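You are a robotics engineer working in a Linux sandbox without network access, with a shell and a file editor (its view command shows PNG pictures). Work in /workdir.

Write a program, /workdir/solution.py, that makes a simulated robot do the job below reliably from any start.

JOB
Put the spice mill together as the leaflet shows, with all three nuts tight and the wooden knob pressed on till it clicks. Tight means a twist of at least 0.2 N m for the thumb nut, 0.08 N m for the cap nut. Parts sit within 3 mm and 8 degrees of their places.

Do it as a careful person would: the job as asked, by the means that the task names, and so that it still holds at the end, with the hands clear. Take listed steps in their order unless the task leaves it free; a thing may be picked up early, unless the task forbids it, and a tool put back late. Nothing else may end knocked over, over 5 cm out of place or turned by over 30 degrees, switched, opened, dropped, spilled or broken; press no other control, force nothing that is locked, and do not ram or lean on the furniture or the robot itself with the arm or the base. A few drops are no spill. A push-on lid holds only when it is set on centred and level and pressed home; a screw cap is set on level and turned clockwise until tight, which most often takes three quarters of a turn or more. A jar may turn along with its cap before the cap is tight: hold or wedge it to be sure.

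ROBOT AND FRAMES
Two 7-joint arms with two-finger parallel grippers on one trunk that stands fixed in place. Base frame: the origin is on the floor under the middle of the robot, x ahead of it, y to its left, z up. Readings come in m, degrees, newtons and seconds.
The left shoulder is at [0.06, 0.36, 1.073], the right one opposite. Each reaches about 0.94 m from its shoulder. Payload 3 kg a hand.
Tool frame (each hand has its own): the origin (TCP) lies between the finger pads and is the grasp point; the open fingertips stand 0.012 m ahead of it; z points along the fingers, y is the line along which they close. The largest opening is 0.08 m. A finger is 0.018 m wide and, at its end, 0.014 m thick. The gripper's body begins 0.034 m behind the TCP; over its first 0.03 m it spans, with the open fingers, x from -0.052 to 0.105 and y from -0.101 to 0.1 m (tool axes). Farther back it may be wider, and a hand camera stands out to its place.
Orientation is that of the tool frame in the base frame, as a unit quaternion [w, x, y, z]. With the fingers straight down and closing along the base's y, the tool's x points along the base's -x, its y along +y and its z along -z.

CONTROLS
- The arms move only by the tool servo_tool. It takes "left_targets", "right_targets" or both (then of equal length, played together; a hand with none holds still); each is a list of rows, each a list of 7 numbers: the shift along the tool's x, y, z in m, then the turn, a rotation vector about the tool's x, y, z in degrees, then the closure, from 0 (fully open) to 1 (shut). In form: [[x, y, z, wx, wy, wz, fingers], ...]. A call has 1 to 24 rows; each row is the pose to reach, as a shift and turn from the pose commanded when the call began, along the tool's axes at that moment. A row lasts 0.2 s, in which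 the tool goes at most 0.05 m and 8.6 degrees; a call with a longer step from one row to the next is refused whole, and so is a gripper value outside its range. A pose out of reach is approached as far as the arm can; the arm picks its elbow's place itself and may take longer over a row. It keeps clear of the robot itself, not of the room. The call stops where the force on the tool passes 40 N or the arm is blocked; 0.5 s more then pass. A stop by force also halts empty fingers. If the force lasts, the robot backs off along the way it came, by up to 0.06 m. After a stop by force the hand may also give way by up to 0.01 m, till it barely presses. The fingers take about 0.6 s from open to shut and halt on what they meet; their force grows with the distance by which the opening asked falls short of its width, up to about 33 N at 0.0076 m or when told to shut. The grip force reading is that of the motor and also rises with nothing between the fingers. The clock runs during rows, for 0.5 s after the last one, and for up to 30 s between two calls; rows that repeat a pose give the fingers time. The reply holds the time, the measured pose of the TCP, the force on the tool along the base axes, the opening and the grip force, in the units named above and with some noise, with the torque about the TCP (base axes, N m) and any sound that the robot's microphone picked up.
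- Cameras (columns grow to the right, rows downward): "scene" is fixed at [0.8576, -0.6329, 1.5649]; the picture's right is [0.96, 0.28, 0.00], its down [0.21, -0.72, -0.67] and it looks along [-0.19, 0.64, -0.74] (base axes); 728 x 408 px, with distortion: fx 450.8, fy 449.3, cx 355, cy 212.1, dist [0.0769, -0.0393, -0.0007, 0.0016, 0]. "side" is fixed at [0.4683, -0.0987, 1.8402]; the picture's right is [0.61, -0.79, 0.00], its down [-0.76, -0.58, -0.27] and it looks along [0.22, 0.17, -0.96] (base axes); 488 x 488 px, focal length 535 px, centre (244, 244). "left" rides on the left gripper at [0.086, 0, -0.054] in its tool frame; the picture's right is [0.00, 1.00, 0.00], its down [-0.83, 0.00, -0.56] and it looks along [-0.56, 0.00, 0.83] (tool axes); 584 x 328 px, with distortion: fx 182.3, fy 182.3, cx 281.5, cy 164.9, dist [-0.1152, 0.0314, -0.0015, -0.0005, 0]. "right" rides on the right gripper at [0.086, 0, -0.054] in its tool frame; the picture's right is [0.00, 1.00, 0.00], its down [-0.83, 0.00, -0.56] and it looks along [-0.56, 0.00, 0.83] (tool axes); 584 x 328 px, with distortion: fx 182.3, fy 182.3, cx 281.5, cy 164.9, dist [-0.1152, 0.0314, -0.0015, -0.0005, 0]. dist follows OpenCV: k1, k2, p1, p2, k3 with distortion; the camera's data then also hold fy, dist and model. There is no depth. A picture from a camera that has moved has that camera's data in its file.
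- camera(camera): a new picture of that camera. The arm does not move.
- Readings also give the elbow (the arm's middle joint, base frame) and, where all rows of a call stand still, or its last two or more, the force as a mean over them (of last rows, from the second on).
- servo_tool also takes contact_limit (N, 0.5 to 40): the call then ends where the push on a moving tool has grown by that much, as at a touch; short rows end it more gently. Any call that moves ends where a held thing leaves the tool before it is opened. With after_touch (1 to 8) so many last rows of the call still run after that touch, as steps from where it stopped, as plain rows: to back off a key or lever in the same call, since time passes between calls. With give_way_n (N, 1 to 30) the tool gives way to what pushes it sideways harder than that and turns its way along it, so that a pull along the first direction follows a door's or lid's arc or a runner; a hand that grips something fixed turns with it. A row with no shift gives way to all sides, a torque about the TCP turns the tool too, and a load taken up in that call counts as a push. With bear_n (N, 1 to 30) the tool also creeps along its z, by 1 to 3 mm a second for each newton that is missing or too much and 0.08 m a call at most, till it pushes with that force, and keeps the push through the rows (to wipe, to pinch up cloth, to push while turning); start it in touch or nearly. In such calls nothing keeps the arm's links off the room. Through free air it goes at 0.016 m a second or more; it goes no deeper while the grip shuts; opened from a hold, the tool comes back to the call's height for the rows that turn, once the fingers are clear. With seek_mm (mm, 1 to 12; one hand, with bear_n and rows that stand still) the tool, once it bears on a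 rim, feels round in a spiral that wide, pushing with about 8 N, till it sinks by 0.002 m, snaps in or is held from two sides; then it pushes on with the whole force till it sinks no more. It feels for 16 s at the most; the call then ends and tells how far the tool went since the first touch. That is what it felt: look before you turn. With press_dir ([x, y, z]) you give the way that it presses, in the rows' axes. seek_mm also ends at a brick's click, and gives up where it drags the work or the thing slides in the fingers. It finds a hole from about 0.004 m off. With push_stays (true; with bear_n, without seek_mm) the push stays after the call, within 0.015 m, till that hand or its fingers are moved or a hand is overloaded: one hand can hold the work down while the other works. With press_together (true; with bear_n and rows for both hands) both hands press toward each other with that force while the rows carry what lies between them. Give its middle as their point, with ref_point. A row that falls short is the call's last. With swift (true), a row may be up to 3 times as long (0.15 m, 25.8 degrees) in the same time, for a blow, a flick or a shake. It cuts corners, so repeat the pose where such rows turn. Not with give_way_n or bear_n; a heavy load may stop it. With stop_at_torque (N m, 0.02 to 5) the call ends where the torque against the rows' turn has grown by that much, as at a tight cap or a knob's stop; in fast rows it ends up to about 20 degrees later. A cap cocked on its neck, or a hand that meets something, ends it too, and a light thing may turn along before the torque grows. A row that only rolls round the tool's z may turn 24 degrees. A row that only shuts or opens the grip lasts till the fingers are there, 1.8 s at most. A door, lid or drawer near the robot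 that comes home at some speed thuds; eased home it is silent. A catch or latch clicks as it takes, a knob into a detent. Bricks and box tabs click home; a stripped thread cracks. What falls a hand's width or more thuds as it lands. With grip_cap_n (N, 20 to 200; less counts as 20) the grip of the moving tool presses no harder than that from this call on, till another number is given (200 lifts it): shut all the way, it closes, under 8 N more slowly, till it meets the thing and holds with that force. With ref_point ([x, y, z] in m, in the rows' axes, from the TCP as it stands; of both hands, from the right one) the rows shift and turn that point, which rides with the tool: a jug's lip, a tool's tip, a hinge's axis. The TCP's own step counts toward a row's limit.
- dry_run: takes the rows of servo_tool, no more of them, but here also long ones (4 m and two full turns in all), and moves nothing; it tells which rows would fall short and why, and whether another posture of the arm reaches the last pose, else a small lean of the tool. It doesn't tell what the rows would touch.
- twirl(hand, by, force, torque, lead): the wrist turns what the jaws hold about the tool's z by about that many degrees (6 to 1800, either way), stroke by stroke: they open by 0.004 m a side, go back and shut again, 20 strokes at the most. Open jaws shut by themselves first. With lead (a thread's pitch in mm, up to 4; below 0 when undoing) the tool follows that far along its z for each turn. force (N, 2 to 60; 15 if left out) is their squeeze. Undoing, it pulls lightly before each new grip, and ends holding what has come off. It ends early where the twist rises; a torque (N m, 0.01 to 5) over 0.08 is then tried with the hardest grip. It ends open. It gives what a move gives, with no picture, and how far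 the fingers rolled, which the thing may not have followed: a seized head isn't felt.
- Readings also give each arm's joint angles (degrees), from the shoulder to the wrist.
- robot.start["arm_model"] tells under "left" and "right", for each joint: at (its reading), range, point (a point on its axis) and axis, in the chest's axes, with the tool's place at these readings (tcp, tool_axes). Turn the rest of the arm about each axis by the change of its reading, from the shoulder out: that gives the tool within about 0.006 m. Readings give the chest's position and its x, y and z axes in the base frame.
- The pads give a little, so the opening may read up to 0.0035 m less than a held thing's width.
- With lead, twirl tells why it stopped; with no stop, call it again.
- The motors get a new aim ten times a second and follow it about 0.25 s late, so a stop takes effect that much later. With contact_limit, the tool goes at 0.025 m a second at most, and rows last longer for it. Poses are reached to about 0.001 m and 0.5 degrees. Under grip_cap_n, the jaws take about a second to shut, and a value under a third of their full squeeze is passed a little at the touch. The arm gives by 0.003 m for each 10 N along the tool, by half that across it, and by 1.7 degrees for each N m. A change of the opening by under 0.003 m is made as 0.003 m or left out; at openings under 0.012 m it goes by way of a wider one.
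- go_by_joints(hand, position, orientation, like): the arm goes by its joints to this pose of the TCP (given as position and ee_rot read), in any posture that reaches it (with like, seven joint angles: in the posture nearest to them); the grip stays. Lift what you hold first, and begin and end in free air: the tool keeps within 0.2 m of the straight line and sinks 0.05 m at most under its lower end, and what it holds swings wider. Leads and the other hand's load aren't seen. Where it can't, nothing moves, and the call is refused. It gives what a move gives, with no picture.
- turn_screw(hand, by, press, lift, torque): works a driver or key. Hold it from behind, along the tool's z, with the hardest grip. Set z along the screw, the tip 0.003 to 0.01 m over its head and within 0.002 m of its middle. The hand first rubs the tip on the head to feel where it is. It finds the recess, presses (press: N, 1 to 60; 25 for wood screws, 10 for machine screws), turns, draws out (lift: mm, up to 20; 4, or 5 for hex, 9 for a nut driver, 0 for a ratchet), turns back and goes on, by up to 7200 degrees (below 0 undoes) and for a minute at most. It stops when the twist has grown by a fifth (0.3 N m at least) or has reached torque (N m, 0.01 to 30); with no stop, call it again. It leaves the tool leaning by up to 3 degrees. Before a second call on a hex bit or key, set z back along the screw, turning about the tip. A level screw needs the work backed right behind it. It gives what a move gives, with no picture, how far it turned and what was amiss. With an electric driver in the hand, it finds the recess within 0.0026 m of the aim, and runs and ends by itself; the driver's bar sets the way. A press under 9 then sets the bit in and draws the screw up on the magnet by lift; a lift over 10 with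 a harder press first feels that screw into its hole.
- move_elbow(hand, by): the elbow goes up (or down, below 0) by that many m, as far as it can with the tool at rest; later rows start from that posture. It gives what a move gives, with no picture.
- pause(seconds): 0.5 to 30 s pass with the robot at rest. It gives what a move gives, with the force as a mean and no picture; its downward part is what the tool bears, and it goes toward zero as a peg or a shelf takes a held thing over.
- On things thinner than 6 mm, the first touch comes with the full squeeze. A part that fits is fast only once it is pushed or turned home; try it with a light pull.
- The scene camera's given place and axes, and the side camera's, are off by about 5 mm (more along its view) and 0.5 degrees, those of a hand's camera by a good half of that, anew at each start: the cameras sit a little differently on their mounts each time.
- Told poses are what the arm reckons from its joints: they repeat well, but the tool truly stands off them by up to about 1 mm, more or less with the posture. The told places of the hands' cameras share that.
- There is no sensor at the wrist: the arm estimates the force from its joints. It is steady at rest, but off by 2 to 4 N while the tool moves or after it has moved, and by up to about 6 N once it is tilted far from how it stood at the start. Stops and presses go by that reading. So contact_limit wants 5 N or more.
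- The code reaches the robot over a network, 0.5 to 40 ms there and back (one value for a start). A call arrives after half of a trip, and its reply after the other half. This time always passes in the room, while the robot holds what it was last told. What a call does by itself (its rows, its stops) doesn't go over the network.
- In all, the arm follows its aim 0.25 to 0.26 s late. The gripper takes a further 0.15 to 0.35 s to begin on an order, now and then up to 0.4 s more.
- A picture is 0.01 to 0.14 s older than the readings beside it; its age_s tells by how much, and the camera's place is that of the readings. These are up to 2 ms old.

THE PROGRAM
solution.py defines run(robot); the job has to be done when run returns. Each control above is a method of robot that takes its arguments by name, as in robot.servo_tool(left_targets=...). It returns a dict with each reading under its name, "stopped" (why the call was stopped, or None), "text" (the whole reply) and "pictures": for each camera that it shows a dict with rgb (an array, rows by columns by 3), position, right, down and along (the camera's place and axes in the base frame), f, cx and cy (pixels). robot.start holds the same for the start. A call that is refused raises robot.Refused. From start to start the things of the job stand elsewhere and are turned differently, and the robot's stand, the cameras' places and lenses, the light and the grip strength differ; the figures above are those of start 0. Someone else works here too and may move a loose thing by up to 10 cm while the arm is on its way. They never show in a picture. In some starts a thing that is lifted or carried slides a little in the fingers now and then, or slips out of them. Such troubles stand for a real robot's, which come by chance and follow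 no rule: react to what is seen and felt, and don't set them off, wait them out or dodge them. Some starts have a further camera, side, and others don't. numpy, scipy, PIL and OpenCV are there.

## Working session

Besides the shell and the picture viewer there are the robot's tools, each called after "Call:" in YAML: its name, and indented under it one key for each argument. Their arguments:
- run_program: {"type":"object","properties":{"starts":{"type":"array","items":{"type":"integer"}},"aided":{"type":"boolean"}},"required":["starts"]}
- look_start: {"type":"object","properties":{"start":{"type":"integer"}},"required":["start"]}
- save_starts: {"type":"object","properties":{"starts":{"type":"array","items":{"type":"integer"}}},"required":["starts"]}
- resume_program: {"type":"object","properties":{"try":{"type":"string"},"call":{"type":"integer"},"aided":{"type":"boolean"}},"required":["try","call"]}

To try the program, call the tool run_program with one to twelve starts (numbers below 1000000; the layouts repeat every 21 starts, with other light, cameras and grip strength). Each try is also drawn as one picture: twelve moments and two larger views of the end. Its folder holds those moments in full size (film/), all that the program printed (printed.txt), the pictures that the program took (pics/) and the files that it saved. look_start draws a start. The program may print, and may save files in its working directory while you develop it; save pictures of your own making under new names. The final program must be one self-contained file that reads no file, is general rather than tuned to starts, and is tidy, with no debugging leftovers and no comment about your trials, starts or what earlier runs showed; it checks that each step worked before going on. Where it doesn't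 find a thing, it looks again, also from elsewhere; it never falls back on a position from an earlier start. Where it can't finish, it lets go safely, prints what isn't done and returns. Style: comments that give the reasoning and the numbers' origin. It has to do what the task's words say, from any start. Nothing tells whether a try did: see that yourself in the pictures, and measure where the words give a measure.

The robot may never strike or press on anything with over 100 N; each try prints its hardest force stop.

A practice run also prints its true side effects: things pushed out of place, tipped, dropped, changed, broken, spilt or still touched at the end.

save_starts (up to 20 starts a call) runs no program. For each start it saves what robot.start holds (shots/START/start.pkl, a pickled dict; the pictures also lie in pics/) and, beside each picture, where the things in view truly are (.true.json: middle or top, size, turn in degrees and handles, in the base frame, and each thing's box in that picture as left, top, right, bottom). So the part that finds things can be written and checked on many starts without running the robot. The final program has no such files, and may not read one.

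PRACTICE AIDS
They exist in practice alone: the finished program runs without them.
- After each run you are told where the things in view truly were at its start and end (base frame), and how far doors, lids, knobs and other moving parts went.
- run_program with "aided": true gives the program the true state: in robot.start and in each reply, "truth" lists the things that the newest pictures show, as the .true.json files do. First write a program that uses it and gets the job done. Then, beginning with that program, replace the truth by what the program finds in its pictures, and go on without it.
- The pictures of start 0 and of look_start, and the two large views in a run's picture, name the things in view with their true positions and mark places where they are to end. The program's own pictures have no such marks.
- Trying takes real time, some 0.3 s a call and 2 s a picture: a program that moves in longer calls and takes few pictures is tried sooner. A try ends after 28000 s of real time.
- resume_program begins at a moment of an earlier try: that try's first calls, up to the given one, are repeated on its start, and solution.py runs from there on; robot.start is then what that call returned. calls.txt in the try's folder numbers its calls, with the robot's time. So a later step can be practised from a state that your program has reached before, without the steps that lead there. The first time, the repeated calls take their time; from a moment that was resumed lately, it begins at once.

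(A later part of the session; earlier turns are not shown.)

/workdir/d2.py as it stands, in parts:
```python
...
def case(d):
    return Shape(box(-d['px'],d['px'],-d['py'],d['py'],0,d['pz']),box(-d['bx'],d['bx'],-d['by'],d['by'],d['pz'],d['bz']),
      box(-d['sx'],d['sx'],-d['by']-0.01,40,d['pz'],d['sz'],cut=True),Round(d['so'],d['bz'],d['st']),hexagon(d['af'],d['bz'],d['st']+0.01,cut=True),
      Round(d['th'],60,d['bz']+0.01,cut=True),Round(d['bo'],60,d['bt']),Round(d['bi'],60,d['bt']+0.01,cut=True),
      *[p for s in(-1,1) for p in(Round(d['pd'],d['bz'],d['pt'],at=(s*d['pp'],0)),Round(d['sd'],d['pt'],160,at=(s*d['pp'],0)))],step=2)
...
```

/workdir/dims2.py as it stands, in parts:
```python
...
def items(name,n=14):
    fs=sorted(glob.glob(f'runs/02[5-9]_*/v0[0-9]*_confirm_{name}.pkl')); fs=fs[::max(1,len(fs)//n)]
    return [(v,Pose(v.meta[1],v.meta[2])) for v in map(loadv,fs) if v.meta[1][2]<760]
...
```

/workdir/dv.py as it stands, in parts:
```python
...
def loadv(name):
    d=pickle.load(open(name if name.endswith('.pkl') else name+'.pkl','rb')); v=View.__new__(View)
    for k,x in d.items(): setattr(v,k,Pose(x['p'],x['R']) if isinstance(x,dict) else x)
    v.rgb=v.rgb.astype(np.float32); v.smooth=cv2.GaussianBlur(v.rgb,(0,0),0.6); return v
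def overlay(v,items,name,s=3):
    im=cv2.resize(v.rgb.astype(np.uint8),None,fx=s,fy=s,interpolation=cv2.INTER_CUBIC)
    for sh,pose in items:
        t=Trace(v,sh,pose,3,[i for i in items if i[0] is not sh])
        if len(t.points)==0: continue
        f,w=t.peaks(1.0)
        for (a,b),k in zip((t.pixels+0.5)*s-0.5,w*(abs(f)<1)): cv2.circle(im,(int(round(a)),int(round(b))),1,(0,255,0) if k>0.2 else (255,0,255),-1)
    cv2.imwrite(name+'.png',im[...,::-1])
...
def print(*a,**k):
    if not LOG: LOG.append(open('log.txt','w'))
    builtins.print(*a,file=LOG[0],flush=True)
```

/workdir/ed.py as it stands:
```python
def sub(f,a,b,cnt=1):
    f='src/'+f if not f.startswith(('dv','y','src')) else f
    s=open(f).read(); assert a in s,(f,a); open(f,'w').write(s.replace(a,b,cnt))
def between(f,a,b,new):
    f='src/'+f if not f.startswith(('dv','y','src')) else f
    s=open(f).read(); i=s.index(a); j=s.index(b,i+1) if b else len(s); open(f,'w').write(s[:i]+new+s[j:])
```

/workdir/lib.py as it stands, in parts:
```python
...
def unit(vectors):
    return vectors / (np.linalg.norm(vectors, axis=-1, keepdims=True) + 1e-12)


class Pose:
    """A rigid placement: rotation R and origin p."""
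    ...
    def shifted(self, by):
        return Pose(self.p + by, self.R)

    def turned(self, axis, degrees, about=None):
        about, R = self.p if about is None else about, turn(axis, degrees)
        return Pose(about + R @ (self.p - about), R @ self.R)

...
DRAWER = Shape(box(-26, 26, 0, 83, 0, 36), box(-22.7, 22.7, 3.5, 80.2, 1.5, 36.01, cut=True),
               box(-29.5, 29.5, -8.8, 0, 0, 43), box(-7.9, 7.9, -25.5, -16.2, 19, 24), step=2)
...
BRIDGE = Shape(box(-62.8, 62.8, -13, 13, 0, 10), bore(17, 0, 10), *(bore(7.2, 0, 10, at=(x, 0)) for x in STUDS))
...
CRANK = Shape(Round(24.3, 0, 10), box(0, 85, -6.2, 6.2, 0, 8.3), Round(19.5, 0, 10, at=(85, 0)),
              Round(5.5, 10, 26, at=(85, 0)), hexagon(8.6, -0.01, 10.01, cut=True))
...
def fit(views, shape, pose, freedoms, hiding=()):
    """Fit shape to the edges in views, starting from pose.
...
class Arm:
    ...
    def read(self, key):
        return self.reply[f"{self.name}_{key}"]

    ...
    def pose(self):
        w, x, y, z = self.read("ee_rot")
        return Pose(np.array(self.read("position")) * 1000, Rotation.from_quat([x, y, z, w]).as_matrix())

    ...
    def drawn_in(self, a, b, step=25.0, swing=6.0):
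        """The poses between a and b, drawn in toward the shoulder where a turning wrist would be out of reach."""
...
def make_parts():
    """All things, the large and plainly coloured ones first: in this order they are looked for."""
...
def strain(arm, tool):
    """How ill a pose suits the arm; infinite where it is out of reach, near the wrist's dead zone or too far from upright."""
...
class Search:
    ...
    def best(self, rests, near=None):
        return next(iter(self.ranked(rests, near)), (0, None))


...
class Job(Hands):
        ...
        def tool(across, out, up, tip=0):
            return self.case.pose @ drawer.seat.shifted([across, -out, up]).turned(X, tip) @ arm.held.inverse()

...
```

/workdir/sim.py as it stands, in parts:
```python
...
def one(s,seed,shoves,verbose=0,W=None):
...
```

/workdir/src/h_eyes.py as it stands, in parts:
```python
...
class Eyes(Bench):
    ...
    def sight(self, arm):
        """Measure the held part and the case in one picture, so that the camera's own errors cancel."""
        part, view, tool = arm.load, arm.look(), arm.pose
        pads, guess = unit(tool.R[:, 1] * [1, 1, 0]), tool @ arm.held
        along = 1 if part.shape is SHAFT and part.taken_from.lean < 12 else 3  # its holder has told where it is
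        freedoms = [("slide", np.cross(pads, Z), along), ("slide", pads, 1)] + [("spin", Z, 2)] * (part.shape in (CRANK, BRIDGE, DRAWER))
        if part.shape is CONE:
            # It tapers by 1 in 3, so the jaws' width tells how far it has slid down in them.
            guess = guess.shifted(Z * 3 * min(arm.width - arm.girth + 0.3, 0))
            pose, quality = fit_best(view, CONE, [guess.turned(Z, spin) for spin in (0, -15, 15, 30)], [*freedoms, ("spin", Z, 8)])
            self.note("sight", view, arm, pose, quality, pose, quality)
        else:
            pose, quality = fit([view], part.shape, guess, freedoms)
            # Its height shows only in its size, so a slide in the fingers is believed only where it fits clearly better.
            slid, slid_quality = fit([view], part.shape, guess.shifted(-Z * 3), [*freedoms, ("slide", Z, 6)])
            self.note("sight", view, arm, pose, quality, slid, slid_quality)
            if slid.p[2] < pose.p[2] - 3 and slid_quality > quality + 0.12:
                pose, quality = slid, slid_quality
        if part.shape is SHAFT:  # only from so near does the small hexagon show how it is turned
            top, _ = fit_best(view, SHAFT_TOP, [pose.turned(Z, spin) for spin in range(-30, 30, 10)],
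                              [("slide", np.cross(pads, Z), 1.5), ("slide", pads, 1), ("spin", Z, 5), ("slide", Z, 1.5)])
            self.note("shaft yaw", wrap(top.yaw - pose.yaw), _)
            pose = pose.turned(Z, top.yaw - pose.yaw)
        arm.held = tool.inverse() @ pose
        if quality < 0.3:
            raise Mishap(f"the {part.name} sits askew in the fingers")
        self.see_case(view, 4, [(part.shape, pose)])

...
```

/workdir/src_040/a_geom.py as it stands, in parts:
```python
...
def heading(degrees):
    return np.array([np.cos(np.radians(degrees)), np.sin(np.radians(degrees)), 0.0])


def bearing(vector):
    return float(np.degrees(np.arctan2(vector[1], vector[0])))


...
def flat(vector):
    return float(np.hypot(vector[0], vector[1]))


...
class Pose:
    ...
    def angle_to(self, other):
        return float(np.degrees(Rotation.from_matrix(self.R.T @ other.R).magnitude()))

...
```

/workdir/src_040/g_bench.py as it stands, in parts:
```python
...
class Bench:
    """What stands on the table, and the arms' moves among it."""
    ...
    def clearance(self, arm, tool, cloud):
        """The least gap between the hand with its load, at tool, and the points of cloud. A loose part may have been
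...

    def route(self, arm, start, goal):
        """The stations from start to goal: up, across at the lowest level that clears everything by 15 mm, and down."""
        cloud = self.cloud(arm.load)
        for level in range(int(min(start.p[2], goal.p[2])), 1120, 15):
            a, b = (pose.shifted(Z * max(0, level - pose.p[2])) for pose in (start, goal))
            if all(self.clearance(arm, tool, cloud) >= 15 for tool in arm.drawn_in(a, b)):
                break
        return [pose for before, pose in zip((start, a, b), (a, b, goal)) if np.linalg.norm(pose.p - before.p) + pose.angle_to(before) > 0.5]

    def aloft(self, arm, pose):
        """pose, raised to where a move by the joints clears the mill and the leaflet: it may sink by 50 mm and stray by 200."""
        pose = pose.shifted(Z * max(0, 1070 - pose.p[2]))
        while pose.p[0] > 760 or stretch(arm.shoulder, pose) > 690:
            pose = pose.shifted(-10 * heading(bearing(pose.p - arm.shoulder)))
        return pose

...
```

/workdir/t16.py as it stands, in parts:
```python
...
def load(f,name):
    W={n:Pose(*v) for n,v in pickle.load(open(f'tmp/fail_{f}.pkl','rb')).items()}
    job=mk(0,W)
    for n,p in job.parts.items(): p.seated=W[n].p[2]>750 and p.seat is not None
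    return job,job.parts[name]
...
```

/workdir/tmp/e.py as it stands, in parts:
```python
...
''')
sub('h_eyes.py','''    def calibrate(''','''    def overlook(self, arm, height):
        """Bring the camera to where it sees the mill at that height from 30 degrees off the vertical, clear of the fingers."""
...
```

```bash
cd /workdir && cat src/d_arm.py && cat y5.py | head -60
```

```text
def pointing(toward, tilt=0.0, roll=0.0):
    """The tool's axes with its camera side toward a bearing, and the fingers tilted from straight down that way."""
    return turn(Z, toward) @ turn(Y, -tilt) @ np.diag([1.0, -1.0, -1.0]) @ turn(X, roll)


def stretch(shoulder, pose):
    """How far the wrist must be from the shoulder: it lies 207 mm behind the TCP and 88 mm off the tool's axis."""
    arm = pose.p - pose.R[:, 2] * 207 - shoulder
    along = arm @ pose.R[:, 2]
    return float(np.hypot(along, np.sqrt(max(arm @ arm - along ** 2, 0)) - 88))


class Arm:
    """One arm. Every move is planned from the measured pose, so errors don't add up."""

    def __init__(self, robot, name):
        self.robot, self.name, self.side = robot, name, 1 if name == "left" else -1
        self.shoulder = np.array([60.0, 360.0 * self.side, 1073.0])
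        self.reply, self.mount = robot.start, Pose()
        self.model = robot.start["arm_model"][name]
        self.load, self.held, self.girth = None, None, 0.0  # the part in the fingers, its pose in the tool's axes, and its width
        self.closure, self.heard = float(np.clip(1 - self.width / 80, 0, 1)), ""
        self.stalls = 0  # how often it has run into its joints' stops during the step in hand

    def read(self, key):
        return self.reply[f"{self.name}_{key}"]

    @property
    def pose(self):
        w, x, y, z = self.read("ee_rot")
        return Pose(np.array(self.read("position")) * 1000, Rotation.from_quat([x, y, z, w]).as_matrix())

    @property
    def width(self):
        return self.read("gripper_width") * 1000

    @property
    def lost(self):
        """Whether the load has left the jaws: they are shut (the hopper's wall reads 3 mm) or on something else."""
        return self.load is not None and (self.width < 1.5 or abs(self.width - self.girth) > max(3, 0.15 * self.girth))

    @property
    def short(self):
        """Whether the last move ended at a limit of the arm."""
        return any("out of reach" in key for key in self.reply)

    def rows(self, poses):
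        here, rows, last = self.pose.inverse(), [], np.zeros(3)
        for step in (here @ pose for pose in poses):
            # Past half a turn the rotation vector has to grow on, not flip over.
            spin = Rotation.from_matrix(step.R).as_rotvec(degrees=True)
            last = min(spin, spin - 360 * unit(spin), key=lambda option: np.linalg.norm(option - last))
            rows.append([*map(float, step.p / 1000), *map(float, last), self.closure])
        return rows

    def servo(self, rows, **options):
        self.reply = self.robot.servo_tool(**{f"{self.name}_targets": rows}, **options)
        self.closure = rows[-1][6]
        self.heard += str(self.reply.get("heard", ""))
        return not self.reply["stopped"] and not self.short

    def play(self, poses, **options):
        """Follow poses; False if the arm was stopped or fell short."""
        return all(self.servo(self.rows(poses[i:i + 24]), **options) for i in range(0, len(poses), 24))

    def winding(self, pose):
        """The bearing of the tool's x, counted so that the wrist's dead zone is never crossed."""
        middle = bearing(pose.p - self.shoulder) + 132 * self.side
        return middle + wrap(bearing(pose.R[:, 1]) + 90 - middle)

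    def between(self, a, b, step=35.0, swing=7.0):
        """Poses from a to b, the TCP in a straight line and the wrist turning the way that it can."""
        spin = self.winding(b) - self.winding(a)
        unspun = b.turned(Z, -spin)
        count = int(max(1, np.ceil(np.linalg.norm(b.p - a.p) / step), np.ceil(np.hypot(spin, a.angle_to(unspun)) / swing)))
        return [a.toward(unspun, k / count).turned(Z, spin * k / count) for k in range(1, count + 1)]

    def drawn_in(self, a, b, step=25.0, swing=6.0):
        """The poses between a and b, drawn in toward the shoulder where a turning wrist would be out of reach."""
        limit = max(705, stretch(self.shoulder, a), stretch(self.shoulder, b)) + 1
        poses = []
        for pose in self.between(a, b, step, swing):
            while stretch(self.shoulder, pose) > limit:
                pose = pose.shifted(-2 * heading(bearing(pose.p - self.shoulder)))
            poses.append(pose)
        return poses

    def move(self, *goals, step=25.0, **options):
        """Go through goals; False if the arm was stopped or fell short."""
        return all(self.play(self.drawn_in(self.pose, goal, step), **options) for goal in goals)

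    def settle(self, goal, within=0.6):
        """Go to goal, and take up what the servo leaves over."""
        for _ in range(3):
            if np.linalg.norm(self.pose.p - goal.p) < within and self.pose.angle_to(goal) < 0.3:
                break
            if not self.move(goal, step=5, contact_limit=10):
                break

    def withdraw(self, by):
        """Draw the hand slowly out of a tight place. A finger that rubs on something is given three tries to get by."""
        goal = self.pose.shifted(by)
        return any(self.move(goal, step=5, contact_limit=10) for _ in range(3))

    def can(self, *goals):
        """Whether the joints allow the way through goals from the posture that the arm has now."""
        stations = [self.pose, *goals]
        poses = [pose for a, b in zip(stations, goals) for pose in self.drawn_in(a, b, step=150, swing=30)]
        reply = self.robot.dry_run(**{f"{self.name}_targets": self.rows(poses[:24])})
        return not any("fall short" in key for key in reply)

    def tool_at(self, joints):
        """The tool's pose at these joint angles."""
        chain, model = Pose(Z * self.shoulder[2]), self.model
        for angle, at, point, axis in zip(joints, model["at"], np.array(model["point"]) * 1000, model["axis"]):
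            chain = chain @ Pose().turned(unit(np.array(axis)), angle - at, point)
        return chain @ Pose(np.array(model["tcp"]) * 1000, Rotation.from_matrix(np.transpose(model["tool_axes"])).as_matrix())

    def posture(self, tool):
        """Joint angles that reach tool with the elbow up and the forearm little rolled, or None if there are none."""
        def misses(joints):
            miss = tool.inverse() @ self.tool_at(joints)
            return [*miss.p, *(3 * Rotation.from_matrix(miss.R).as_rotvec(degrees=True)), joints[2] / 50, joints[4] / 100]

        out = bearing(tool.p - self.shoulder)
        low, high = np.transpose(self.model["range"]) + [[4], [-4]]
        first = np.clip([-out * self.side, 45, 0, 85, 0, 30, (self.winding(tool) - out) * self.side - 180], low + 1, high - 1)
        best = least_squares(misses, first, bounds=(low, high), ftol=1e-3)
        return best.x if np.linalg.norm(best.fun[:6]) < 1 else None

    def unwind(self, goal):
        """Go to goal by the joints, into a plain posture; False if the robot finds no way."""
        joints, (x, y, z, w) = self.posture(goal), Rotation.from_matrix(goal.R).as_quat()
        try:
            self.reply = self.robot.go_by_joints(hand=self.name, position=(goal.p / 1000).tolist(), orientation=[float(c) for c in (w, x, y, z)],
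                                                 **({} if joints is None else {"like": joints.tolist()}))
        except self.robot.Refused:
            return False
        return True

    def fingers(self, width, **options):
        self.servo([[0.0] * 6 + [float(np.clip(1 - width / 80, 0, 1))]], **options)

    def look(self):
        picture = self.robot.camera(camera=self.name)["pictures"][self.name]
        return View(picture, self.mount, self.pose, self.width)

import os
START=int(os.getcwd().split('start')[-1]) if 'start' in os.getcwd() else -1
RNG=np.random.default_rng(START); DROP=set()
class GiveUp(BaseException): pass
_pick=Hands.pick
def pick(self,part,plan):
    ok=_pick(self,part,plan)
    if ok and part.name in DROP and not self.over_seat.__func__(self,type('P',(),dict(entry=part.entry,pose=plan.arm.pose@plan.arm.held,shape=part.shape,seat=part.seat))):
        DROP.discard(part.name); arm=plan.arm
        up=arm.pose.shifted(Z*(RNG.uniform(40,150)+(40 if part.name=='shaft' else 0)))
        while stretch(arm.shoulder,up)>690: up=up.shifted(-5*heading(bearing(up.p-arm.shoulder)))
        up=up.shifted((np.clip(up.p,[650,-300,0],[850,400,2000])-up.p))
        arm.move(arm.pose.shifted(Z*(up.p[2]-arm.pose.p[2]))); cloud=self.cloud(part)
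        while self.clearance(arm,up,cloud)<20 and up.p[2]<1050: up=up.shifted(Z*10)
        self.go(arm,up)
        for _ in range(40):
            tilt=180-up.lean; spin=RNG.choice([-1,1])*RNG.uniform(25,70); end=up.turned(up.R[:,1],spin)
            step=heading(RNG.uniform(0,360))*RNG.uniform(3,14)
            if strain(arm,end)<8 and min(self.clearance(arm,end.shifted(step*k),cloud) for k in (0,2,5))>15: break
        else: end=up; step=step*0
        arm.move(end); arm.closure=0.0
        arm.play([end.shifted(step*k) for k in range(1,6)]); arm.fingers(0)
        print('DROPPED',part.name,'from',end.p.round(),round(spin)); raise Mishap('forced drop')
    return ok
Hands.pick=pick
_survey=Eyes.survey
def survey(self):
    if self.setbacks>LIMIT: raise GiveUp()
    _survey(self)
Eyes.survey=survey; LIMIT=3
def try_fetch(job,part):
    plan=job.fetch(part,(job.case.pose@job.seat_of(part)).shifted(Z*part.short))
    job.set_down(plan.arm,part.taken_from); part.pose=Pose.upright(part.pose.p,part.pose.yaw)
def run(robot):
    AIDED[0]='truth' in robot.start; job=Job(robot); out=[]
    job.attempt(job.draw_case)
    others=[n for n,p in job.parts.items() if p.holds and n not in('shaft','drawer')]
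    for name in (['drawer'] if RNG.random()<0.4 else [])+['shaft']+list(RNG.choice(others,NDROP,replace=False)):
        part=job.parts[name]; DROP.add(name); t0=max(a.reply['t'] for a in job.arms); print('=====',name)
        try:
            if name=='shaft': ok=job.attempt(job.mount,part)
            elif name=='drawer': ok=job.attempt(job.slide_in,part) and job.attempt(job.push_home,part)
            else: ok=job.attempt(lambda:try_fetch(job,part))
        except GiveUp: ok=False
        except Exception: print(traceback.format_exc()); ok=False
        out.append(f"{name}:{'ok' if ok else 'FAIL'}{job.setbacks}"); print('RESULT',out[-1]); DROP.clear()
        if not ok:
            job.setbacks=0; job.finish()
            part.pose=part.pose or job.case.pose@part.seat; part.astray=False; part.seated=True
    job.finish(); builtins.print(' '.join(out))
NDROP=4
```

```bash
cd /workdir && ls runs | sed 's/_start.*//' | sort | uniq -c | tail -22 | tr '\n' ' '; for d in runs/03[0-9]* runs/04*; do grep -q "FORCED\|forced" $d/log.txt 2>/dev/null && continue; grep -A1 "^MISHAP.*left the tool" $d/log.txt 2>/dev/null | tr '\n' ' ' | sed 's/MISHAP/\n/g' | grep truth | sed -E 's/.*p=(\[[^]]*\]).*truth ([a-z ]*) (\[[^]]*\]) tilt ([0-9]*).*/\2 from \1 to \3 tilt \4/' | sed "s|^|${d#runs/} |"; done | tail -60
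```

```text
      1 020       1 021       2 022       4 023      12 024       4 025       1 026       2 027       3 028       2 029       2 030       4 031       1 032       8 033      12 034      12 035      12 036       1 037      12 038      12 039      12 040      12 041 031_start4 ring from [716.7 138.6 986.8] to [662. 222. 738.] tilt 78
031_start4 ring from [665.3 216.8 832.2] to [669. 217. 740.] tilt 90
031_start4 hopper from [902.3 266.7 897.2] to [914. 268. 740.] tilt 0
031_start4 crank from [678.2 -99.  882.5] to [701.8 -59.6 740. ] tilt 0
033_start21 hopper from [844.2 269.9 998.8] to [666. 479. 739.] tilt 145
033_start40 ring from [687.  314.5 860.2] to [605. 293. 740.] tilt 180
033_start41 cone from [645.8 156.3 866.2] to [651. 160. 740.] tilt 0
033_start41 ring from [632.6 374.1 789.4] to [638. 381. 740.] tilt 0
033_start41 bush from [ 692.6 -104.   791. ] to [ 695. -103.  740.] tilt 0
034_start49 bush from [758.2 -50.9 822.5] to [776. -55. 739.] tilt 17
034_start49 bridge from [628.3 212.  882.1] to [631. 241. 740.] tilt 2
034_start49 crank from [608.2  35.8 868.1] to [607.4  59.4 740. ] tilt 0
034_start56 thumb nut from [ 728.6 -142.4  783.7] to [ 723. -145.  740.] tilt 0
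034_start57 ring from [678.4 345.6 963.8] to [680. 330. 740.] tilt 1
034_start59 bridge from [ 838.6 -153.   781.6] to [ 839. -126.  740.] tilt 0
035_start64 thumb nut from [ 719.9 -202.5  989.1] to [ 683. -225.  740.] tilt 179
035_start67 ring from [635.7 337.9 874.4] to [597. 321. 740.] tilt 0
035_start67 bush from [689.7 175.  792. ] to [685. 124. 740.] tilt 179
035_start68 crank from [587.4 -27.4 811.1] to [571.8 -18.9 740. ] tilt 0
035_start68 cone from [781.2 334.3 995.5] to [788. 337. 744.] tilt 0
035_start74 shaft from [ 788.3   61.3 1023.1] to [803.  96. 823.] tilt 7
035_start79 bridge from [618.  176.9 864.9] to [644. 176. 740.] tilt 0
039_start129 cone from [734.3 310.7 938.8] to [755. 185. 740.] tilt 0
039_start129 bush from [829.9 -62.7 999.9] to [ 798. -110.  740.] tilt 169
039_start137 crank from [642.5 -22.  779. ] to [643.1 -21.8 740. ] tilt 0
040_start129 ring from [ 653.6  266.9 1001.2] to [648. 288. 753.] tilt 0
040_start153 bridge from [ 828.6 -133.6  861.8] to [ 834. -119.  740.] tilt 0
041_start159 ring from [ 709.6  232.5 1000.3] to [665. 295. 742.] tilt 2
041_start159 bush from [873.7 -36.2 885.9] to [912.  -4. 740.] tilt 173
041_start165 crank from [597.7 -44.7 847.5] to [590.9 -41.8 740. ] tilt 0
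041_start166 hopper from [932.6 293.  991. ] to [866. 225. 740.] tilt 156
```

```bash
cd /workdir && grep -h "sight" runs/039*/log.txt runs/04*/log.txt runs/035*/log.txt runs/034*/log.txt | sed -E 's/ *#[0-9]+ sight ([a-z ]*) moved.* q ([0-9.]*) \| slid \[([^]]*)\] q ([0-9.]*).*/\1,\2,\4,\3/' | python3 -c "
import sys,collections,numpy as np
R=collections.defaultdict(list)
for l in sys.stdin:
    n,q,s,d=l.strip().split(','); R[n].append((float(q),float(s),float(d.split()[2])))
for n,a in R.items():
    a=np.array(sorted(a)); print(f'{n:17s}',len(a),'med',np.median(a[:,0]).round(2),' '.join(f'{q:.2f}/{s:.2f}({z:.0f})' for q,s,z in a[:7]))
"; grep -h "insert" runs/039*/log.txt runs/04*/log.txt runs/035*/log.txt | sed -E 's/.*  ([a-z ]*) ([-0-9.]+) \[.*/\1,\2/' | python3 -c "
import sys,collections,numpy as np
R=collections.defaultdict(list)
for l in sys.stdin:
    try: n,o=l.strip().split(','); R[n.strip()].append(float(o))
    except: pass
for n,a in R.items():
    u,c=np.unique(np.round(a),return_counts=True); print(n,dict(zip(u.astype(int).tolist(),c.tolist())))
"
cat > t40.py <<'EOF'
import sys,glob
exec(open('lib.py').read()); exec(open('dv.py').read().split('import builtins')[0])
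v=loadv(glob.glob('runs/041_start162/v124*')[0]); g=Pose(v.meta[1],v.meta[2]); pads=unit(v.tool.R[:,1]*[1,1,0])
fr=[("slide",np.cross(pads,Z),3),("slide",pads,1),("spin",Z,2)]
for droop in (-12,-6,0,6,12):
    p,q=fit([v],BRIDGE,g.turned(pads,droop,v.tool.p).shifted(-Z*3),[("slide",np.cross(pads,Z),3),("slide",Z,6),("spin",pads,4,v.tool.p)])
    print(droop,(p.p-g.p).round(1),p.lean,q)
    if droop==-12 or q>best[1]: best=p,q
overlay(v,[(BRIDGE,best[0])],'o',2)
EOF
python3 t40.py
```

```text
drawer            60 med 0.66 0.47/0.60(2) 0.56/0.54(1) 0.56/0.59(0) 0.56/0.59(1) 0.57/0.65(1) 0.58/0.58(0) 0.58/0.59(1)
shaft             58 med 0.71 0.45/0.57(-8) 0.46/0.62(-12) 0.50/0.52(-9) 0.51/0.52(-1) 0.52/0.61(-6) 0.60/0.62(0) 0.60/0.75(-8)
cone              57 med 0.84 0.69/0.69(0) 0.70/0.70(0) 0.71/0.71(-2) 0.71/0.71(0) 0.72/0.72(0) 0.73/0.73(0) 0.74/0.74(0)
ring              57 med 0.77 0.52/0.61(-4) 0.55/0.73(-3) 0.62/0.68(-2) 0.62/0.74(-2) 0.65/0.61(-3) 0.66/0.74(-1) 0.66/0.78(-3)
hopper            55 med 0.65 0.51/0.69(3) 0.55/0.71(3) 0.55/0.74(2) 0.55/0.78(3) 0.58/0.70(3) 0.58/0.77(4) 0.58/0.79(4)
bridge            54 med 0.87 0.49/0.57(-6) 0.64/0.83(1) 0.66/0.82(1) 0.70/0.87(-1) 0.72/0.75(-0) 0.74/0.85(1) 0.74/0.86(1)
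bush              50 med 0.9 0.71/0.75(-1) 0.76/0.84(-1) 0.79/0.81(-2) 0.81/0.80(-1) 0.81/0.81(0) 0.82/0.91(-1) 0.83/0.81(-1)
thumb nut         50 med 0.91 0.86/0.85(0) 0.86/0.88(-1) 0.87/0.87(2) 0.88/0.87(-1) 0.88/0.90(0) 0.88/0.95(-1) 0.89/0.88(1)
second thumb nut  50 med 0.91 0.80/0.81(-0) 0.84/0.84(-2) 0.84/0.84(-0) 0.85/0.85(-0) 0.85/0.87(-0) 0.85/0.91(1) 0.86/0.86(0)
spacer            50 med 0.93 0.78/0.78(0) 0.79/0.78(1) 0.80/0.71(1) 0.80/0.82(0) 0.81/0.81(0) 0.81/0.81(0) 0.84/0.85(1)
crank             51 med 0.81 0.38/0.33(-4) 0.68/0.67(0) 0.70/0.69(-0) 0.70/0.71(-0) 0.72/0.77(1) 0.72/0.87(2) 0.73/0.74(-1)
cap nut           49 med 0.85 0.42/0.58(4) 0.72/0.79(2) 0.72/0.85(3) 0.74/0.90(2) 0.74/0.96(2) 0.76/0.87(2) 0.78/0.77(6)
knob              49 med 0.78 0.63/0.67(1) 0.66/0.70(2) 0.66/0.71(2) 0.69/0.74(1) 0.71/0.77(2) 0.72/0.73(1) 0.72/0.73(1)
shaft {-1: 18, 0: 25, 1: 1, 2: 1, 5: 2, 13: 1, 14: 1, 19: 25, 20: 3}
cone {2: 1, 3: 14, 4: 27, 5: 4, 16: 1, 17: 2, 18: 1, 20: 1, 39: 1, 42: 1, 44: 1}
ring {0: 39, 1: 6, 2: 1, 5: 1, 6: 2, 7: 4, 8: 9, 9: 6, 10: 5, 11: 1, 12: 4, 13: 5, 14: 5, 15: 2, 16: 2, 17: 1, 18: 2, 19: 1, 20: 5, 21: 5, 23: 2, 24: 1, 25: 1, 26: 2, 27: 1}
hopper {-1: 8, 0: 37}
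bridge {0: 41, 1: 1, 2: 1, 5: 1, 8: 1, 19: 2, 20: 6, 21: 4, 22: 6}
bush {0: 41, 8: 1, 9: 2, 10: 22}
thumb nut {6: 38, 7: 2, 8: 1, 9: 3}
second thumb nut {5: 3, 6: 34, 8: 7, 9: 6, 10: 1, 11: 1}
spacer {-1: 1, 0: 39, 1: 1}
crank {-1: 1, 0: 37, 1: 2, 2: 1}
cap nut {6: 25, 7: 16}
knob {-7: 1, -6: 6, -5: 18, -4: 12, -1: 1, 0: 3, 4: 1, 5: 11, 6: 50}
-12 [ 0.6 -0.8  8. ] 8.11494155409588 0.26618167757987976
-6 [-1.1  1.7 -5.5] 1.4291664094256529 0.42044082283973694
0 [-0.   0.1 -3.2] 3.8118899315185226 0.9278029203414917
6 [-0.1  0.1 -3.2] 3.8221686961760946 0.9185444116592407
12 [-0.3  0.5 -3.1] 4.0792409961612 0.8488571643829346
```

View /workdir/o.png

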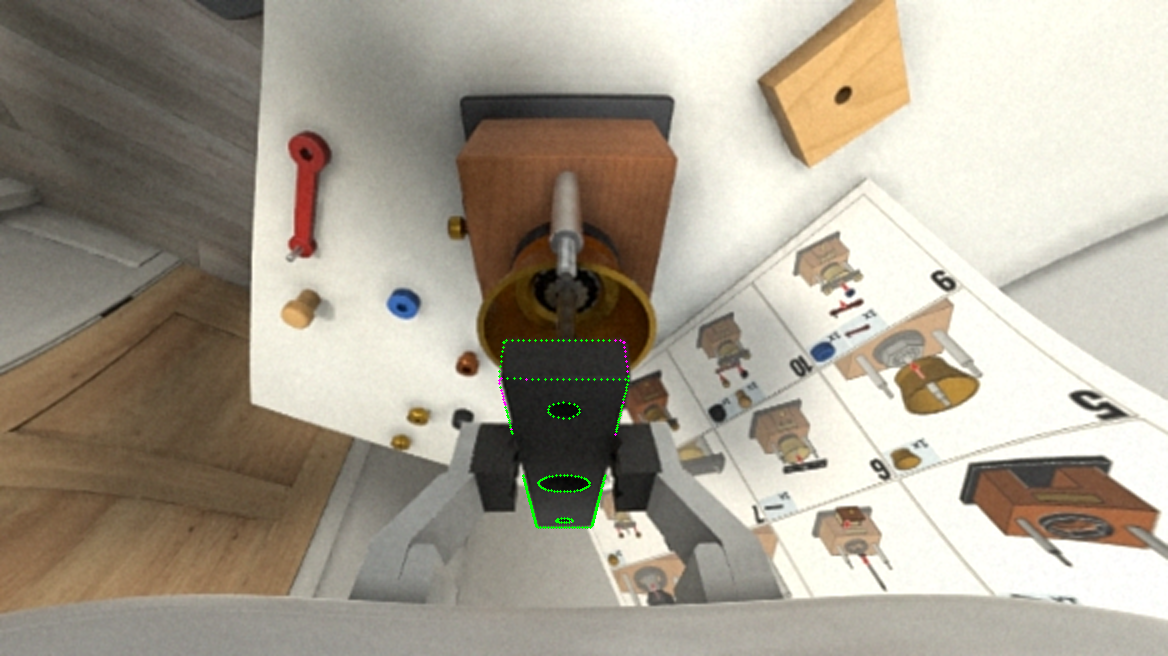

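```bash
cd /workdir && cat > t41.py <<'EOF'
import sys,glob
exec(open('lib.py').read()); exec(open('dv.py').read().split('import builtins')[0])
P=make_parts()
for n in sys.argv[1:]:
  out=[]
  for f in sorted(glob.glob(f'runs/03[459]*/v*_sight_{n}.pkl')+glob.glob(f'runs/04*/v*_sight_{n}.pkl')):
    v=loadv(f); g=Pose(v.meta[1],v.meta[2]); pads=unit(v.tool.R[:,1]*[1,1,0]); sh=P[n].shape
    fr=[("slide",np.cross(pads,Z),3),("slide",pads,1)]+[("spin",Z,2)]*(sh in(CRANK,BRIDGE,DRAWER))
    p0,q0=fit([v],sh,g,fr)
    fr2=[("slide",np.cross(pads,Z),3),("slide",Z,6),("spin",pads,8,v.tool.p)]
    p1,q1=fit([v],sh,g.shifted(-Z*3),fr2)
    p2,q2=fit([v],sh,p1,[(k,a,0.5,*c) for k,a,r,*c in fr+fr2[1:]])
    out.append((q0,f"{f[5:18]:14s} q0 {q0:.2f} | {(p1.p-g.p).round(1)} lean {p1.lean:.1f} q {q1:.2f} | {(p2.p-g.p).round(1)} lean {p2.lean:.1f} q {q2:.2f}",p2.lean,q2-q0,(p2.p-g.p)[2]))
  out.sort(); print(n,len(out),'lean pct',np.percentile([o[2] for o in out],(50,90,100)).round(1),'gain pct',np.percentile([o[3] for o in out],(50,90,100)).round(2),'dz',np.percentile([o[4] for o in out],(0,10,50,90,100)).round(1))
  for o in out[:4]+[o for o in out[4:] if o[2]>2]: print('  ',o[1])
EOF
python3 t41.py bridge crank "cap nut" ring
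```

```text
bridge 54 lean pct [0.3 0.6 3.7] gain pct [0.03 0.13 0.47] dz [-3.4 -0.4  0.3  0.8  1.4]
   041_start162/  q0 0.49 | [-0.   0.1 -3.2] lean 3.8 q 0.93 | [ 0.3 -0.  -3.4] lean 3.7 q 0.96
   041_start156/  q0 0.64 | [-0.1  0.3  0.7] lean 0.7 q 0.75 | [ 0.1 -1.6  1.1] lean 0.3 q 0.88
   039_start144/  q0 0.66 | [-0.2 -1.3  1. ] lean 0.2 q 0.79 | [ 0.1 -1.   0.8] lean 0.2 q 0.80
   041_start165/  q0 0.70 | [ 0.3  2.3 -0.2] lean 0.7 q 0.59 | [ 1.3  5.4 -0.9] lean 0.4 q 0.88
crank 51 lean pct [2.5 4.3 7.9] gain pct [0.04 0.1  0.16] dz [-0.2  0.8  1.9  2.6  3.1]
   034_start57/v  q0 0.38 | [1.8 1.2 2.8] lean 7.2 q 0.47 | [2.5 1.1 3. ] lean 7.9 q 0.48
   041_start161/  q0 0.68 | [ 1.2 -1.7  1.8] lean 2.6 q 0.61 | [ 0.3 -1.6  0.6] lean 0.5 q 0.70
   034_start56/v  q0 0.70 | [ 1.2 -1.6  2.3] lean 5.1 q 0.54 | [-0.3 -1.5 -0.2] lean 0.3 q 0.72
   035_start68/v  q0 0.70 | [-0.5 -0.5  0.8] lean 3.4 q 0.79 | [ 0.3 -0.4  1.1] lean 5.1 q 0.85
   034_start52/v  q0 0.72 | [0.4 0.2 1.2] lean 1.2 q 0.80 | [1.6 0.6 2.2] lean 3.6 q 0.82
   035_start79/v  q0 0.73 | [-1.2 -1.5 -0.7] lean 2.9 q 0.70 | [ 0.8 -0.4  0.8] lean 4.6 q 0.85
   040_start149/  q0 0.74 | [0.6 0.6 1.4] lean 1.9 q 0.75 | [1.8 1.6 2.4] lean 3.4 q 0.84
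   040_start154/  q0 0.75 | [-1.3 -1.5 -0.4] lean 2.3 q 0.60 | [1.8 0.8 2.6] lean 3.7 q 0.84
   034_start59/v  q0 0.76 | [0.6 0.4 0.9] lean 1.1 q 0.74 | [2.4 1.  2.4] lean 3.5 q 0.81
   041_start165/  q0 0.77 | [-0.4 -0.5 -0.2] lean 2.0 q 0.71 | [1.7 1.3 2.2] lean 3.9 q 0.85
   034_start55/v  q0 0.77 | [0.1 0.1 1.3] lean 1.3 q 0.75 | [1.3 0.3 2. ] lean 3.0 q 0.79
   035_start71/v  q0 0.77 | [0.6 1.2 2.1] lean 1.9 q 0.65 | [1.3 2.3 2.3] lean 3.0 q 0.81
   041_start163/  q0 0.77 | [0.1 0.1 1. ] lean 5.2 q 0.84 | [ 0.3 -0.3  1. ] lean 4.7 q 0.89
   034_start49/v  q0 0.77 | [0.6 0.8 1.6] lean 0.7 q 0.79 | [1.3 1.3 2.2] lean 3.5 q 0.86
   039_start131/  q0 0.79 | [-1.  -1.2 -0. ] lean 1.2 q 0.77 | [0.9 0.1 1.3] lean 2.5 q 0.86
   039_start139/  q0 0.79 | [-1.1 -0.7 -0.9] lean 1.1 q 0.53 | [2.5 0.3 2.6] lean 3.8 q 0.91
   035_start81/v  q0 0.79 | [0.4 0.4 1.2] lean 0.6 q 0.81 | [1.6 1.2 2.2] lean 4.1 q 0.87
   040_start153/  q0 0.80 | [0.8 1.5 2.1] lean 1.5 q 0.71 | [1.7 1.5 2.3] lean 4.1 q 0.84
   035_start70/v  q0 0.80 | [0.9 1.1 1.7] lean 1.0 q 0.77 | [1.5 1.6 2.2] lean 3.7 q 0.85
   039_start145/  q0 0.80 | [-0.7 -1.1  0.4] lean 1.4 q 0.75 | [ 0.4 -0.   1.1] lean 2.3 q 0.85
   039_start144/  q0 0.80 | [1.1 1.  2.4] lean 0.4 q 0.82 | [1.8 1.6 2.9] lean 4.4 q 0.89
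   035_start76/v  q0 0.81 | [-1.1 -0.4 -0.5] lean 1.6 q 0.68 | [2.  0.  2.1] lean 4.0 q 0.86
   039_start130/  q0 0.82 | [0.8 1.  1.7] lean 2.0 q 0.80 | [2.  1.3 2.7] lean 3.9 q 0.87
   034_start60/v  q0 0.83 | [-0.  -0.   0.3] lean 0.9 q 0.79 | [1.8 1.  2.1] lean 4.3 q 0.88
   040_start155/  q0 0.84 | [-0.1 -0.2  1.4] lean 1.5 q 0.74 | [0.5 1.  1.8] lean 2.0 q 0.84
   040_start152/  q0 0.85 | [1.4 1.6 5. ] lean 1.8 q 0.56 | [0.5 1.9 2.4] lean 2.6 q 0.88
   039_start146/  q0 0.85 | [0.5 0.9 1.6] lean 1.2 q 0.92 | [0.9 1.2 2. ] lean 3.0 q 0.89
   039_start142/  q0 0.85 | [0.3 0.3 0.8] lean 0.2 q 0.83 | [0.5 0.5 0.7] lean 2.0 q 0.85
   041_start167/  q0 0.85 | [0.5 0.8 1.9] lean 1.3 q 0.85 | [0.7 0.9 1.9] lean 2.6 q 0.85
   040_start147/  q0 0.86 | [1.6 0.5 1.8] lean 1.2 q 0.73 | [ 1.4 -0.2  1.4] lean 2.2 q 0.87
   039_start133/  q0 0.86 | [1.  1.2 0.9] lean 1.1 q 0.83 | [1.9 1.4 1.7] lean 2.1 q 0.86
   035_start75/v  q0 0.86 | [-0.6 -0.3  1.2] lean 1.2 q 0.83 | [0.6 0.4 1.9] lean 2.5 q 0.91
   034_start62/v  q0 0.88 | [0.3 0.6 1.3] lean 1.6 q 0.92 | [0.6 0.8 1.6] lean 2.7 q 0.93
   035_start83/v  q0 0.92 | [0.4 1.1 1.1] lean 1.4 q 0.90 | [0.7 1.3 1.4] lean 2.4 q 0.91
   040_start148/  q0 0.92 | [1.2 0.7 2.2] lean 0.2 q 0.90 | [1.4 0.5 1.7] lean 2.2 q 0.89
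   034_start57/v  q0 0.92 | [-0.2 -0.2  1.2] lean 3.3 q 0.83 | [1.  0.7 1.8] lean 2.2 q 0.95
cap nut 49 lean pct [ 5.3 10.6 15.3] gain pct [0.05 0.17 0.31] dz [-6.7 -1.2  1.4  4.8  6.7]
   041_start161/  q0 0.42 | [0.4 0.  1.3] lean 6.0 q 0.61 | [ 1.6 -0.7  6.4] lean 1.2 q 0.73
   035_start68/v  q0 0.72 | [1.4 0.2 3. ] lean 6.5 q 0.64 | [ 2.9 -0.8  6.7] lean 1.5 q 0.82
   034_start52/v  q0 0.72 | [ 0.9  0.2 -0.5] lean 8.0 q 0.83 | [ 0.9  0.9 -0.5] lean 8.3 q 0.92
   041_start158/  q0 0.74 | [0.2 0.  1. ] lean 4.3 q 0.87 | [0.3 0.5 0.9] lean 5.5 q 0.97
   034_start59/v  q0 0.74 | [0.8 0.2 1.4] lean 7.6 q 0.63 | [ 0.8 -1.1  0.1] lean 7.9 q 0.87
   040_start138/  q0 0.76 | [1.4 0.5 6.1] lean 8.3 q 0.89 | [1.3 0.2 4.7] lean 6.0 q 0.88
   035_start66/v  q0 0.78 | [-0.3 -0.  -1.6] lean 8.3 q 0.76 | [ 0.7  0.9 -0.4] lean 10.6 q 0.85
   039_start132/  q0 0.78 | [0.8 0.3 5.3] lean 5.8 q 0.95 | [0.8 0.3 5.1] lean 5.6 q 0.95
   039_start133/  q0 0.78 | [0.1 0.  0.1] lean 7.9 q 0.85 | [ 0.3 -0.3 -0.7] lean 10.7 q 0.95
   035_start83/v  q0 0.78 | [0.1 0.  1.6] lean 2.4 q 0.79 | [ 0.2 -0.7  0.9] lean 2.9 q 0.90
   040_start148/  q0 0.80 | [0.5 0.2 0.2] lean 6.1 q 0.69 | [ 1.  -0.6  0.3] lean 9.5 q 0.89
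   040_start154/  q0 0.80 | [0.5 0.2 1.6] lean 1.4 q 0.96 | [0.7 0.1 3.5] lean 4.4 q 0.92
   041_start165/  q0 0.81 | [1.5 0.3 0.7] lean 7.2 q 0.94 | [ 1.4 -0.1  0.5] lean 6.4 q 0.97
   040_start155/  q0 0.81 | [ 1.5  0.3 -1.1] lean 8.5 q 0.84 | [ 1.4 -0.2 -1.6] lean 9.1 q 0.93
   035_start79/v  q0 0.82 | [-0.6 -0.1  3.7] lean 6.6 q 0.90 | [-0.7 -0.5  3.5] lean 7.1 q 0.91
   039_start142/  q0 0.83 | [0.4 0.1 3.5] lean 5.6 q 0.77 | [ 1.2 -0.1  6. ] lean 10.7 q 0.94
   041_start156/  q0 0.84 | [ 0.1  0.  -1.9] lean 14.3 q 0.86 | [ 0.8 -0.5 -1.1] lean 15.3 q 0.93
   041_start163/  q0 0.84 | [1.  0.2 4.9] lean 6.5 q 0.87 | [1.1 0.  5.5] lean 7.9 q 0.88
   034_start55/v  q0 0.84 | [0.3 0.1 0.5] lean 6.4 q 0.81 | [ 0.4 -0.7  0.4] lean 5.3 q 0.84
   039_start131/  q0 0.85 | [ 0.   0.  -1.1] lean 7.5 q 0.68 | [ 0.5  1.2 -0.6] lean 8.7 q 0.87
   039_start144/  q0 0.85 | [0.7 0.1 4.2] lean 7.7 q 0.88 | [0.4 0.3 3.2] lean 6.0 q 0.89
   040_start153/  q0 0.85 | [0.9 0.3 0.1] lean 7.2 q 0.86 | [0.6 1.  0.6] lean 3.0 q 0.89
   041_start160/  q0 0.86 | [0.8 0.2 3.1] lean 5.2 q 0.89 | [ 0.9 -0.2  3.3] lean 6.1 q 0.93
   041_start157/  q0 0.87 | [0.1 0.  2. ] lean 1.7 q 0.89 | [0.3 0.4 2.9] lean 3.5 q 0.88
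   035_start64/v  q0 0.88 | [0.5 0.2 0.8] lean 1.5 q 0.91 | [0.6 0.6 0.9] lean 2.6 q 0.93
   040_start149/  q0 0.88 | [ 0.7  0.2 -0.4] lean 8.5 q 0.83 | [ 1.  -0.4 -0.8] lean 10.6 q 0.90
   035_start75/v  q0 0.89 | [-0.  -0.  -0.9] lean 6.8 q 0.78 | [ 0.2 -1.2 -1.6] lean 7.5 q 0.95
   040_start152/  q0 0.89 | [1.  0.1 0.5] lean 6.3 q 0.64 | [1.1 1.3 2.7] lean 2.6 q 0.93
   040_start151/  q0 0.89 | [-3.3 -0.8 -1.4] lean 11.1 q 0.90 | [-3.2 -1.2 -0.3] lean 13.3 q 0.98
   034_start60/v  q0 0.90 | [-0.3 -0.1  2.9] lean 4.1 q 0.94 | [-0.3 -0.2  3.2] lean 4.5 q 0.92
   039_start137/  q0 0.90 | [1.1 0.1 2.9] lean 1.7 q 0.78 | [ 1.1 -0.4  4.3] lean 6.8 q 0.90
   035_start81/v  q0 0.90 | [-3.4 -0.7 -3.3] lean 8.6 q 0.92 | [-3.5 -0.4 -4.1] lean 6.8 q 0.88
   039_start139/  q0 0.91 | [1.3 0.3 2.6] lean 3.8 q 0.85 | [1.2 0.1 2.7] lean 4.7 q 0.87
   034_start61/v  q0 0.91 | [-4.1 -1.5 -6.5] lean 4.0 q 0.86 | [-4.1 -1.4 -6.7] lean 3.4 q 0.88
   039_start138/  q0 0.91 | [0.4 0.1 3.6] lean 6.3 q 0.92 | [0.4 0.1 3.7] lean 6.4 q 0.92
   040_start145/  q0 0.93 | [0.8 0.3 3.6] lean 4.1 q 0.93 | [0.8 0.1 3.6] lean 4.3 q 0.96
   040_start150/  q0 0.94 | [0.6 0.1 3.1] lean 4.4 q 0.93 | [0.7 0.2 3.4] lean 5.1 q 0.94
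   039_start130/  q0 0.95 | [-3.8 -0.8 -4.7] lean 6.8 q 0.94 | [-4.1 -1.  -6.3] lean 4.1 q 0.86
   039_start146/  q0 0.95 | [0.1 0.  1.7] lean 1.0 q 0.99 | [0.2 0.1 2.3] lean 2.3 q 0.99
   034_start62/v  q0 0.95 | [1.1 0.4 4.7] lean 7.9 q 0.85 | [1.1 0.2 4.2] lean 7.2 q 0.86
   041_start164/  q0 0.96 | [0.5 0.1 1.6] lean 1.1 q 0.92 | [ 0.5 -0.2  1.8] lean 3.0 q 0.94
ring 57 lean pct [1.7 7.9 9.5] gain pct [0.03 0.08 0.24] dz [-3.6 -1.9 -0.9 -0.   0.4]
   041_start163/  q0 0.52 | [ 1.7  0.9 -2. ] lean 8.9 q 0.76 | [ 1.7  0.3 -2.1] lean 8.0 q 0.76
   039_start133/  q0 0.55 | [ 1.9 -0.  -0.9] lean 9.6 q 0.76 | [ 1.8 -0.3 -1.1] lean 9.3 q 0.75
   040_start153/  q0 0.62 | [ 0.4  0.  -0.8] lean 2.4 q 0.72 | [ 0.3 -0.5 -1.6] lean 2.0 q 0.72
   034_start60/v  q0 0.62 | [ 0.2 -0.  -1.9] lean 2.4 q 0.69 | [ 0.2  0.2 -2. ] lean 2.4 q 0.69
   041_start165/  q0 0.65 | [ 1.  -0.1 -1.2] lean 6.8 q 0.62 | [ 1.2 -0.5 -1.3] lean 7.8 q 0.64
   039_start131/  q0 0.66 | [ 1.2  0.6 -0.5] lean 7.0 q 0.55 | [ 1.4 -0.1 -1.9] lean 6.8 q 0.72
   034_start57/v  q0 0.66 | [-1.2 -0.8 -1.7] lean 2.3 q 0.82 | [-1.1 -1.  -1.8] lean 2.5 q 0.81
   035_start70/v  q0 0.68 | [-0.1 -0.  -0.4] lean 3.0 q 0.73 | [-0.2  0.3 -0.6] lean 2.9 q 0.74
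   034_start52/v  q0 0.68 | [ 0.4  0.1 -1.7] lean 2.9 q 0.69 | [ 0.4  0.1 -1.8] lean 2.8 q 0.69
   035_start81/v  q0 0.68 | [-0.4  0.   0.2] lean 2.3 q 0.60 | [-0.5 -0.6 -0.3] lean 2.8 q 0.73
   035_start64/v  q0 0.68 | [-1.8  0.1 -3.5] lean 3.4 q 0.84 | [-1.8 -0.  -3.6] lean 3.5 q 0.84
   035_start75/v  q0 0.69 | [-1.2 -0.2  0. ] lean 2.4 q 0.73 | [-1.2 -0.2  0. ] lean 2.3 q 0.73
   040_start152/  q0 0.71 | [ 2.8  1.4 -1. ] lean 8.4 q 0.77 | [ 2.8  1.2 -1. ] lean 8.1 q 0.78
   039_start130/  q0 0.71 | [2.3 0.5 0.6] lean 8.8 q 0.72 | [ 2.3 -0.   0. ] lean 8.4 q 0.74
   040_start154/  q0 0.72 | [-0.8  0.  -0. ] lean 2.3 q 0.70 | [-0.7 -0.5  0.2] lean 3.0 q 0.76
   035_start79/v  q0 0.73 | [0.9 0.5 0.2] lean 4.7 q 0.52 | [ 1.8 -0.7 -1.7] lean 6.3 q 0.73
   035_start68/v  q0 0.74 | [2.2 1.2 0.9] lean 10.1 q 0.63 | [ 2.3  0.4 -0.7] lean 9.5 q 0.76
   041_start157/  q0 0.75 | [3.4 0.7 0.6] lean 9.3 q 0.77 | [3.3 0.8 0.4] lean 9.2 q 0.79
   039_start146/  q0 0.77 | [ 0.8 -0.1 -0.4] lean 2.2 q 0.76 | [ 0.5 -0.5 -0.7] lean 2.0 q 0.82
   035_start67/v  q0 0.79 | [0.1 0.  0.1] lean 2.6 q 0.73 | [ 0.1 -0.5  0. ] lean 2.8 q 0.78
   034_start49/v  q0 0.80 | [ 2.1 -0.  -0.9] lean 6.9 q 0.73 | [ 2.   0.  -0.9] lean 6.8 q 0.71
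   040_start129/  q0 0.80 | [-0.3  0.1  0.3] lean 1.8 q 0.78 | [-0.4 -0.4 -0.2] lean 2.1 q 0.83
   041_start164/  q0 0.81 | [-0.1  0.  -1.1] lean 1.0 q 0.77 | [ 0.  -0.5 -0.8] lean 2.0 q 0.82
   041_start159/  q0 0.81 | [3.4 0.5 0.8] lean 2.5 q 0.82 | [3.2 0.8 0.2] lean 2.0 q 0.86
```

```bash
cd /workdir && cat > e_.py <<'EOF'
from ed import *
between('g_bench.py','    def route(','    def aloft(','''    def crossing(self, arm, start, goal, cloud):
        """start and goal, raised to the lowest level at which the way between them clears everything by 15 mm."""
        for level in range(int(min(start.p[2], goal.p[2])), 1120, 15):
            ends = [pose.shifted(Z * max(0, level - pose.p[2])) for pose in (start, goal)]
            if all(self.clearance(arm, tool, cloud) >= 15 for tool in arm.drawn_in(*ends)):
                break
        return ends

    def route(self, arm, start, goal):
        """The stations from start to goal: up, across and down."""
        cloud, stations = self.cloud(arm.load), [start]
        if arm.load and start.p[2] < goal.p[2] and flat(goal.p - self.case.pose.p) < 110:
            # What falls from over the mill's height bounces far, so a load goes up only at the mill's side or before it,
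            # where the hands can get at it again. At 190 mm from the mill's axis the palm clears the case.
            x, y, _ = (start @ arm.held).p - self.case.pose.p
            beside = start.shifted(190 * heading(bearing([min(x, 0), y])) - [x, y, 0])
            if np.hypot(x, y) > (110 if x > 20 else 210) and strain(arm, beside) < np.inf:
                stations += self.crossing(arm, start, beside, cloud)
        stations += [*self.crossing(arm, stations[-1], goal, cloud), goal]
        return [pose for before, pose in zip(stations, stations[1:]) if np.linalg.norm(pose.p - before.p) + pose.angle_to(before) > 0.5]

''')
sub('h_eyes.py','''            slid, slid_quality = fit([view], part.shape, guess.shifted(-Z * 3), [*freedoms, ("slide", Z, 6)])
''','''            # The bridge may then also hang askew, and would jam on the studs.
            others = [("spin", pads, 8, tool.p)] if part.shape is BRIDGE else freedoms[1:]
            slid, slid_quality = fit([view], part.shape, guess.shifted(-Z * 3), [freedoms[0], *others, ("slide", Z, 6)])
''')
sub('h_eyes.py','if slid.p[2] < pose.p[2] - 3 and slid_quality > quality + 0.12:','if (slid.p[2] < pose.p[2] - 3 or slid.lean > 2) and slid_quality > quality + 0.12:')
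EOF
python3 e_.py && ./mk.sh && grep -n "def bearing" -A3 src/a_geom.py && cat > t42.py <<'EOF'
import sys
src=open('sim.py').read().split("if __name__")[0]
exec(src)
_r=Bench.route
def route(self,arm,start,goal):
    s=_r(self,arm,start,goal)
    if arm.load and start.p[2]<goal.p[2] and flat(goal.p-self.case.pose.p)<110 and not getattr(self,'_l',None)==arm.load:
        self._l=arm.load
        print(f"{arm.load.name:17s}",arm.name[0],' > '.join(str(((p@arm.held).p-[0,0,740]).round().astype(int).tolist()) for p in [start,*s[:3]]))
    return s
Bench.route=route
for s in map(int,sys.argv[1:]): one(s,0,0)
EOF
tail -12 sim.py | cut -c1-160; python3 t42.py 12 19
```

```text
23:def bearing(vector):
24-    return float(np.degrees(np.arctan2(vector[1], vector[0])))
25-
26-
    job.shove=list(rng.choice([n for n in PARTS if PARTS[n].holds],shoves,replace=False)); t0=time.time(); ok='FAIL'
    try:
        for st in job.steps():
            if not job.attempt(*st[1:]): break
        else: ok='ok'
    except KeyboardInterrupt: ok=f'FAIL at {st[0]}'
    return f"{s}/{seed} {ok} {time.time()-t0:.0f}s "+' '.join(log)
_p=print
def print(*a,**k): pass
if __name__=='__main__':
    seed,shoves=int(sys.argv[1]),int(sys.argv[2])
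    for s in sys.argv[3:]: _p(one(int(s),seed,shoves,int(os.environ.get('V',0))),flush=True)
```

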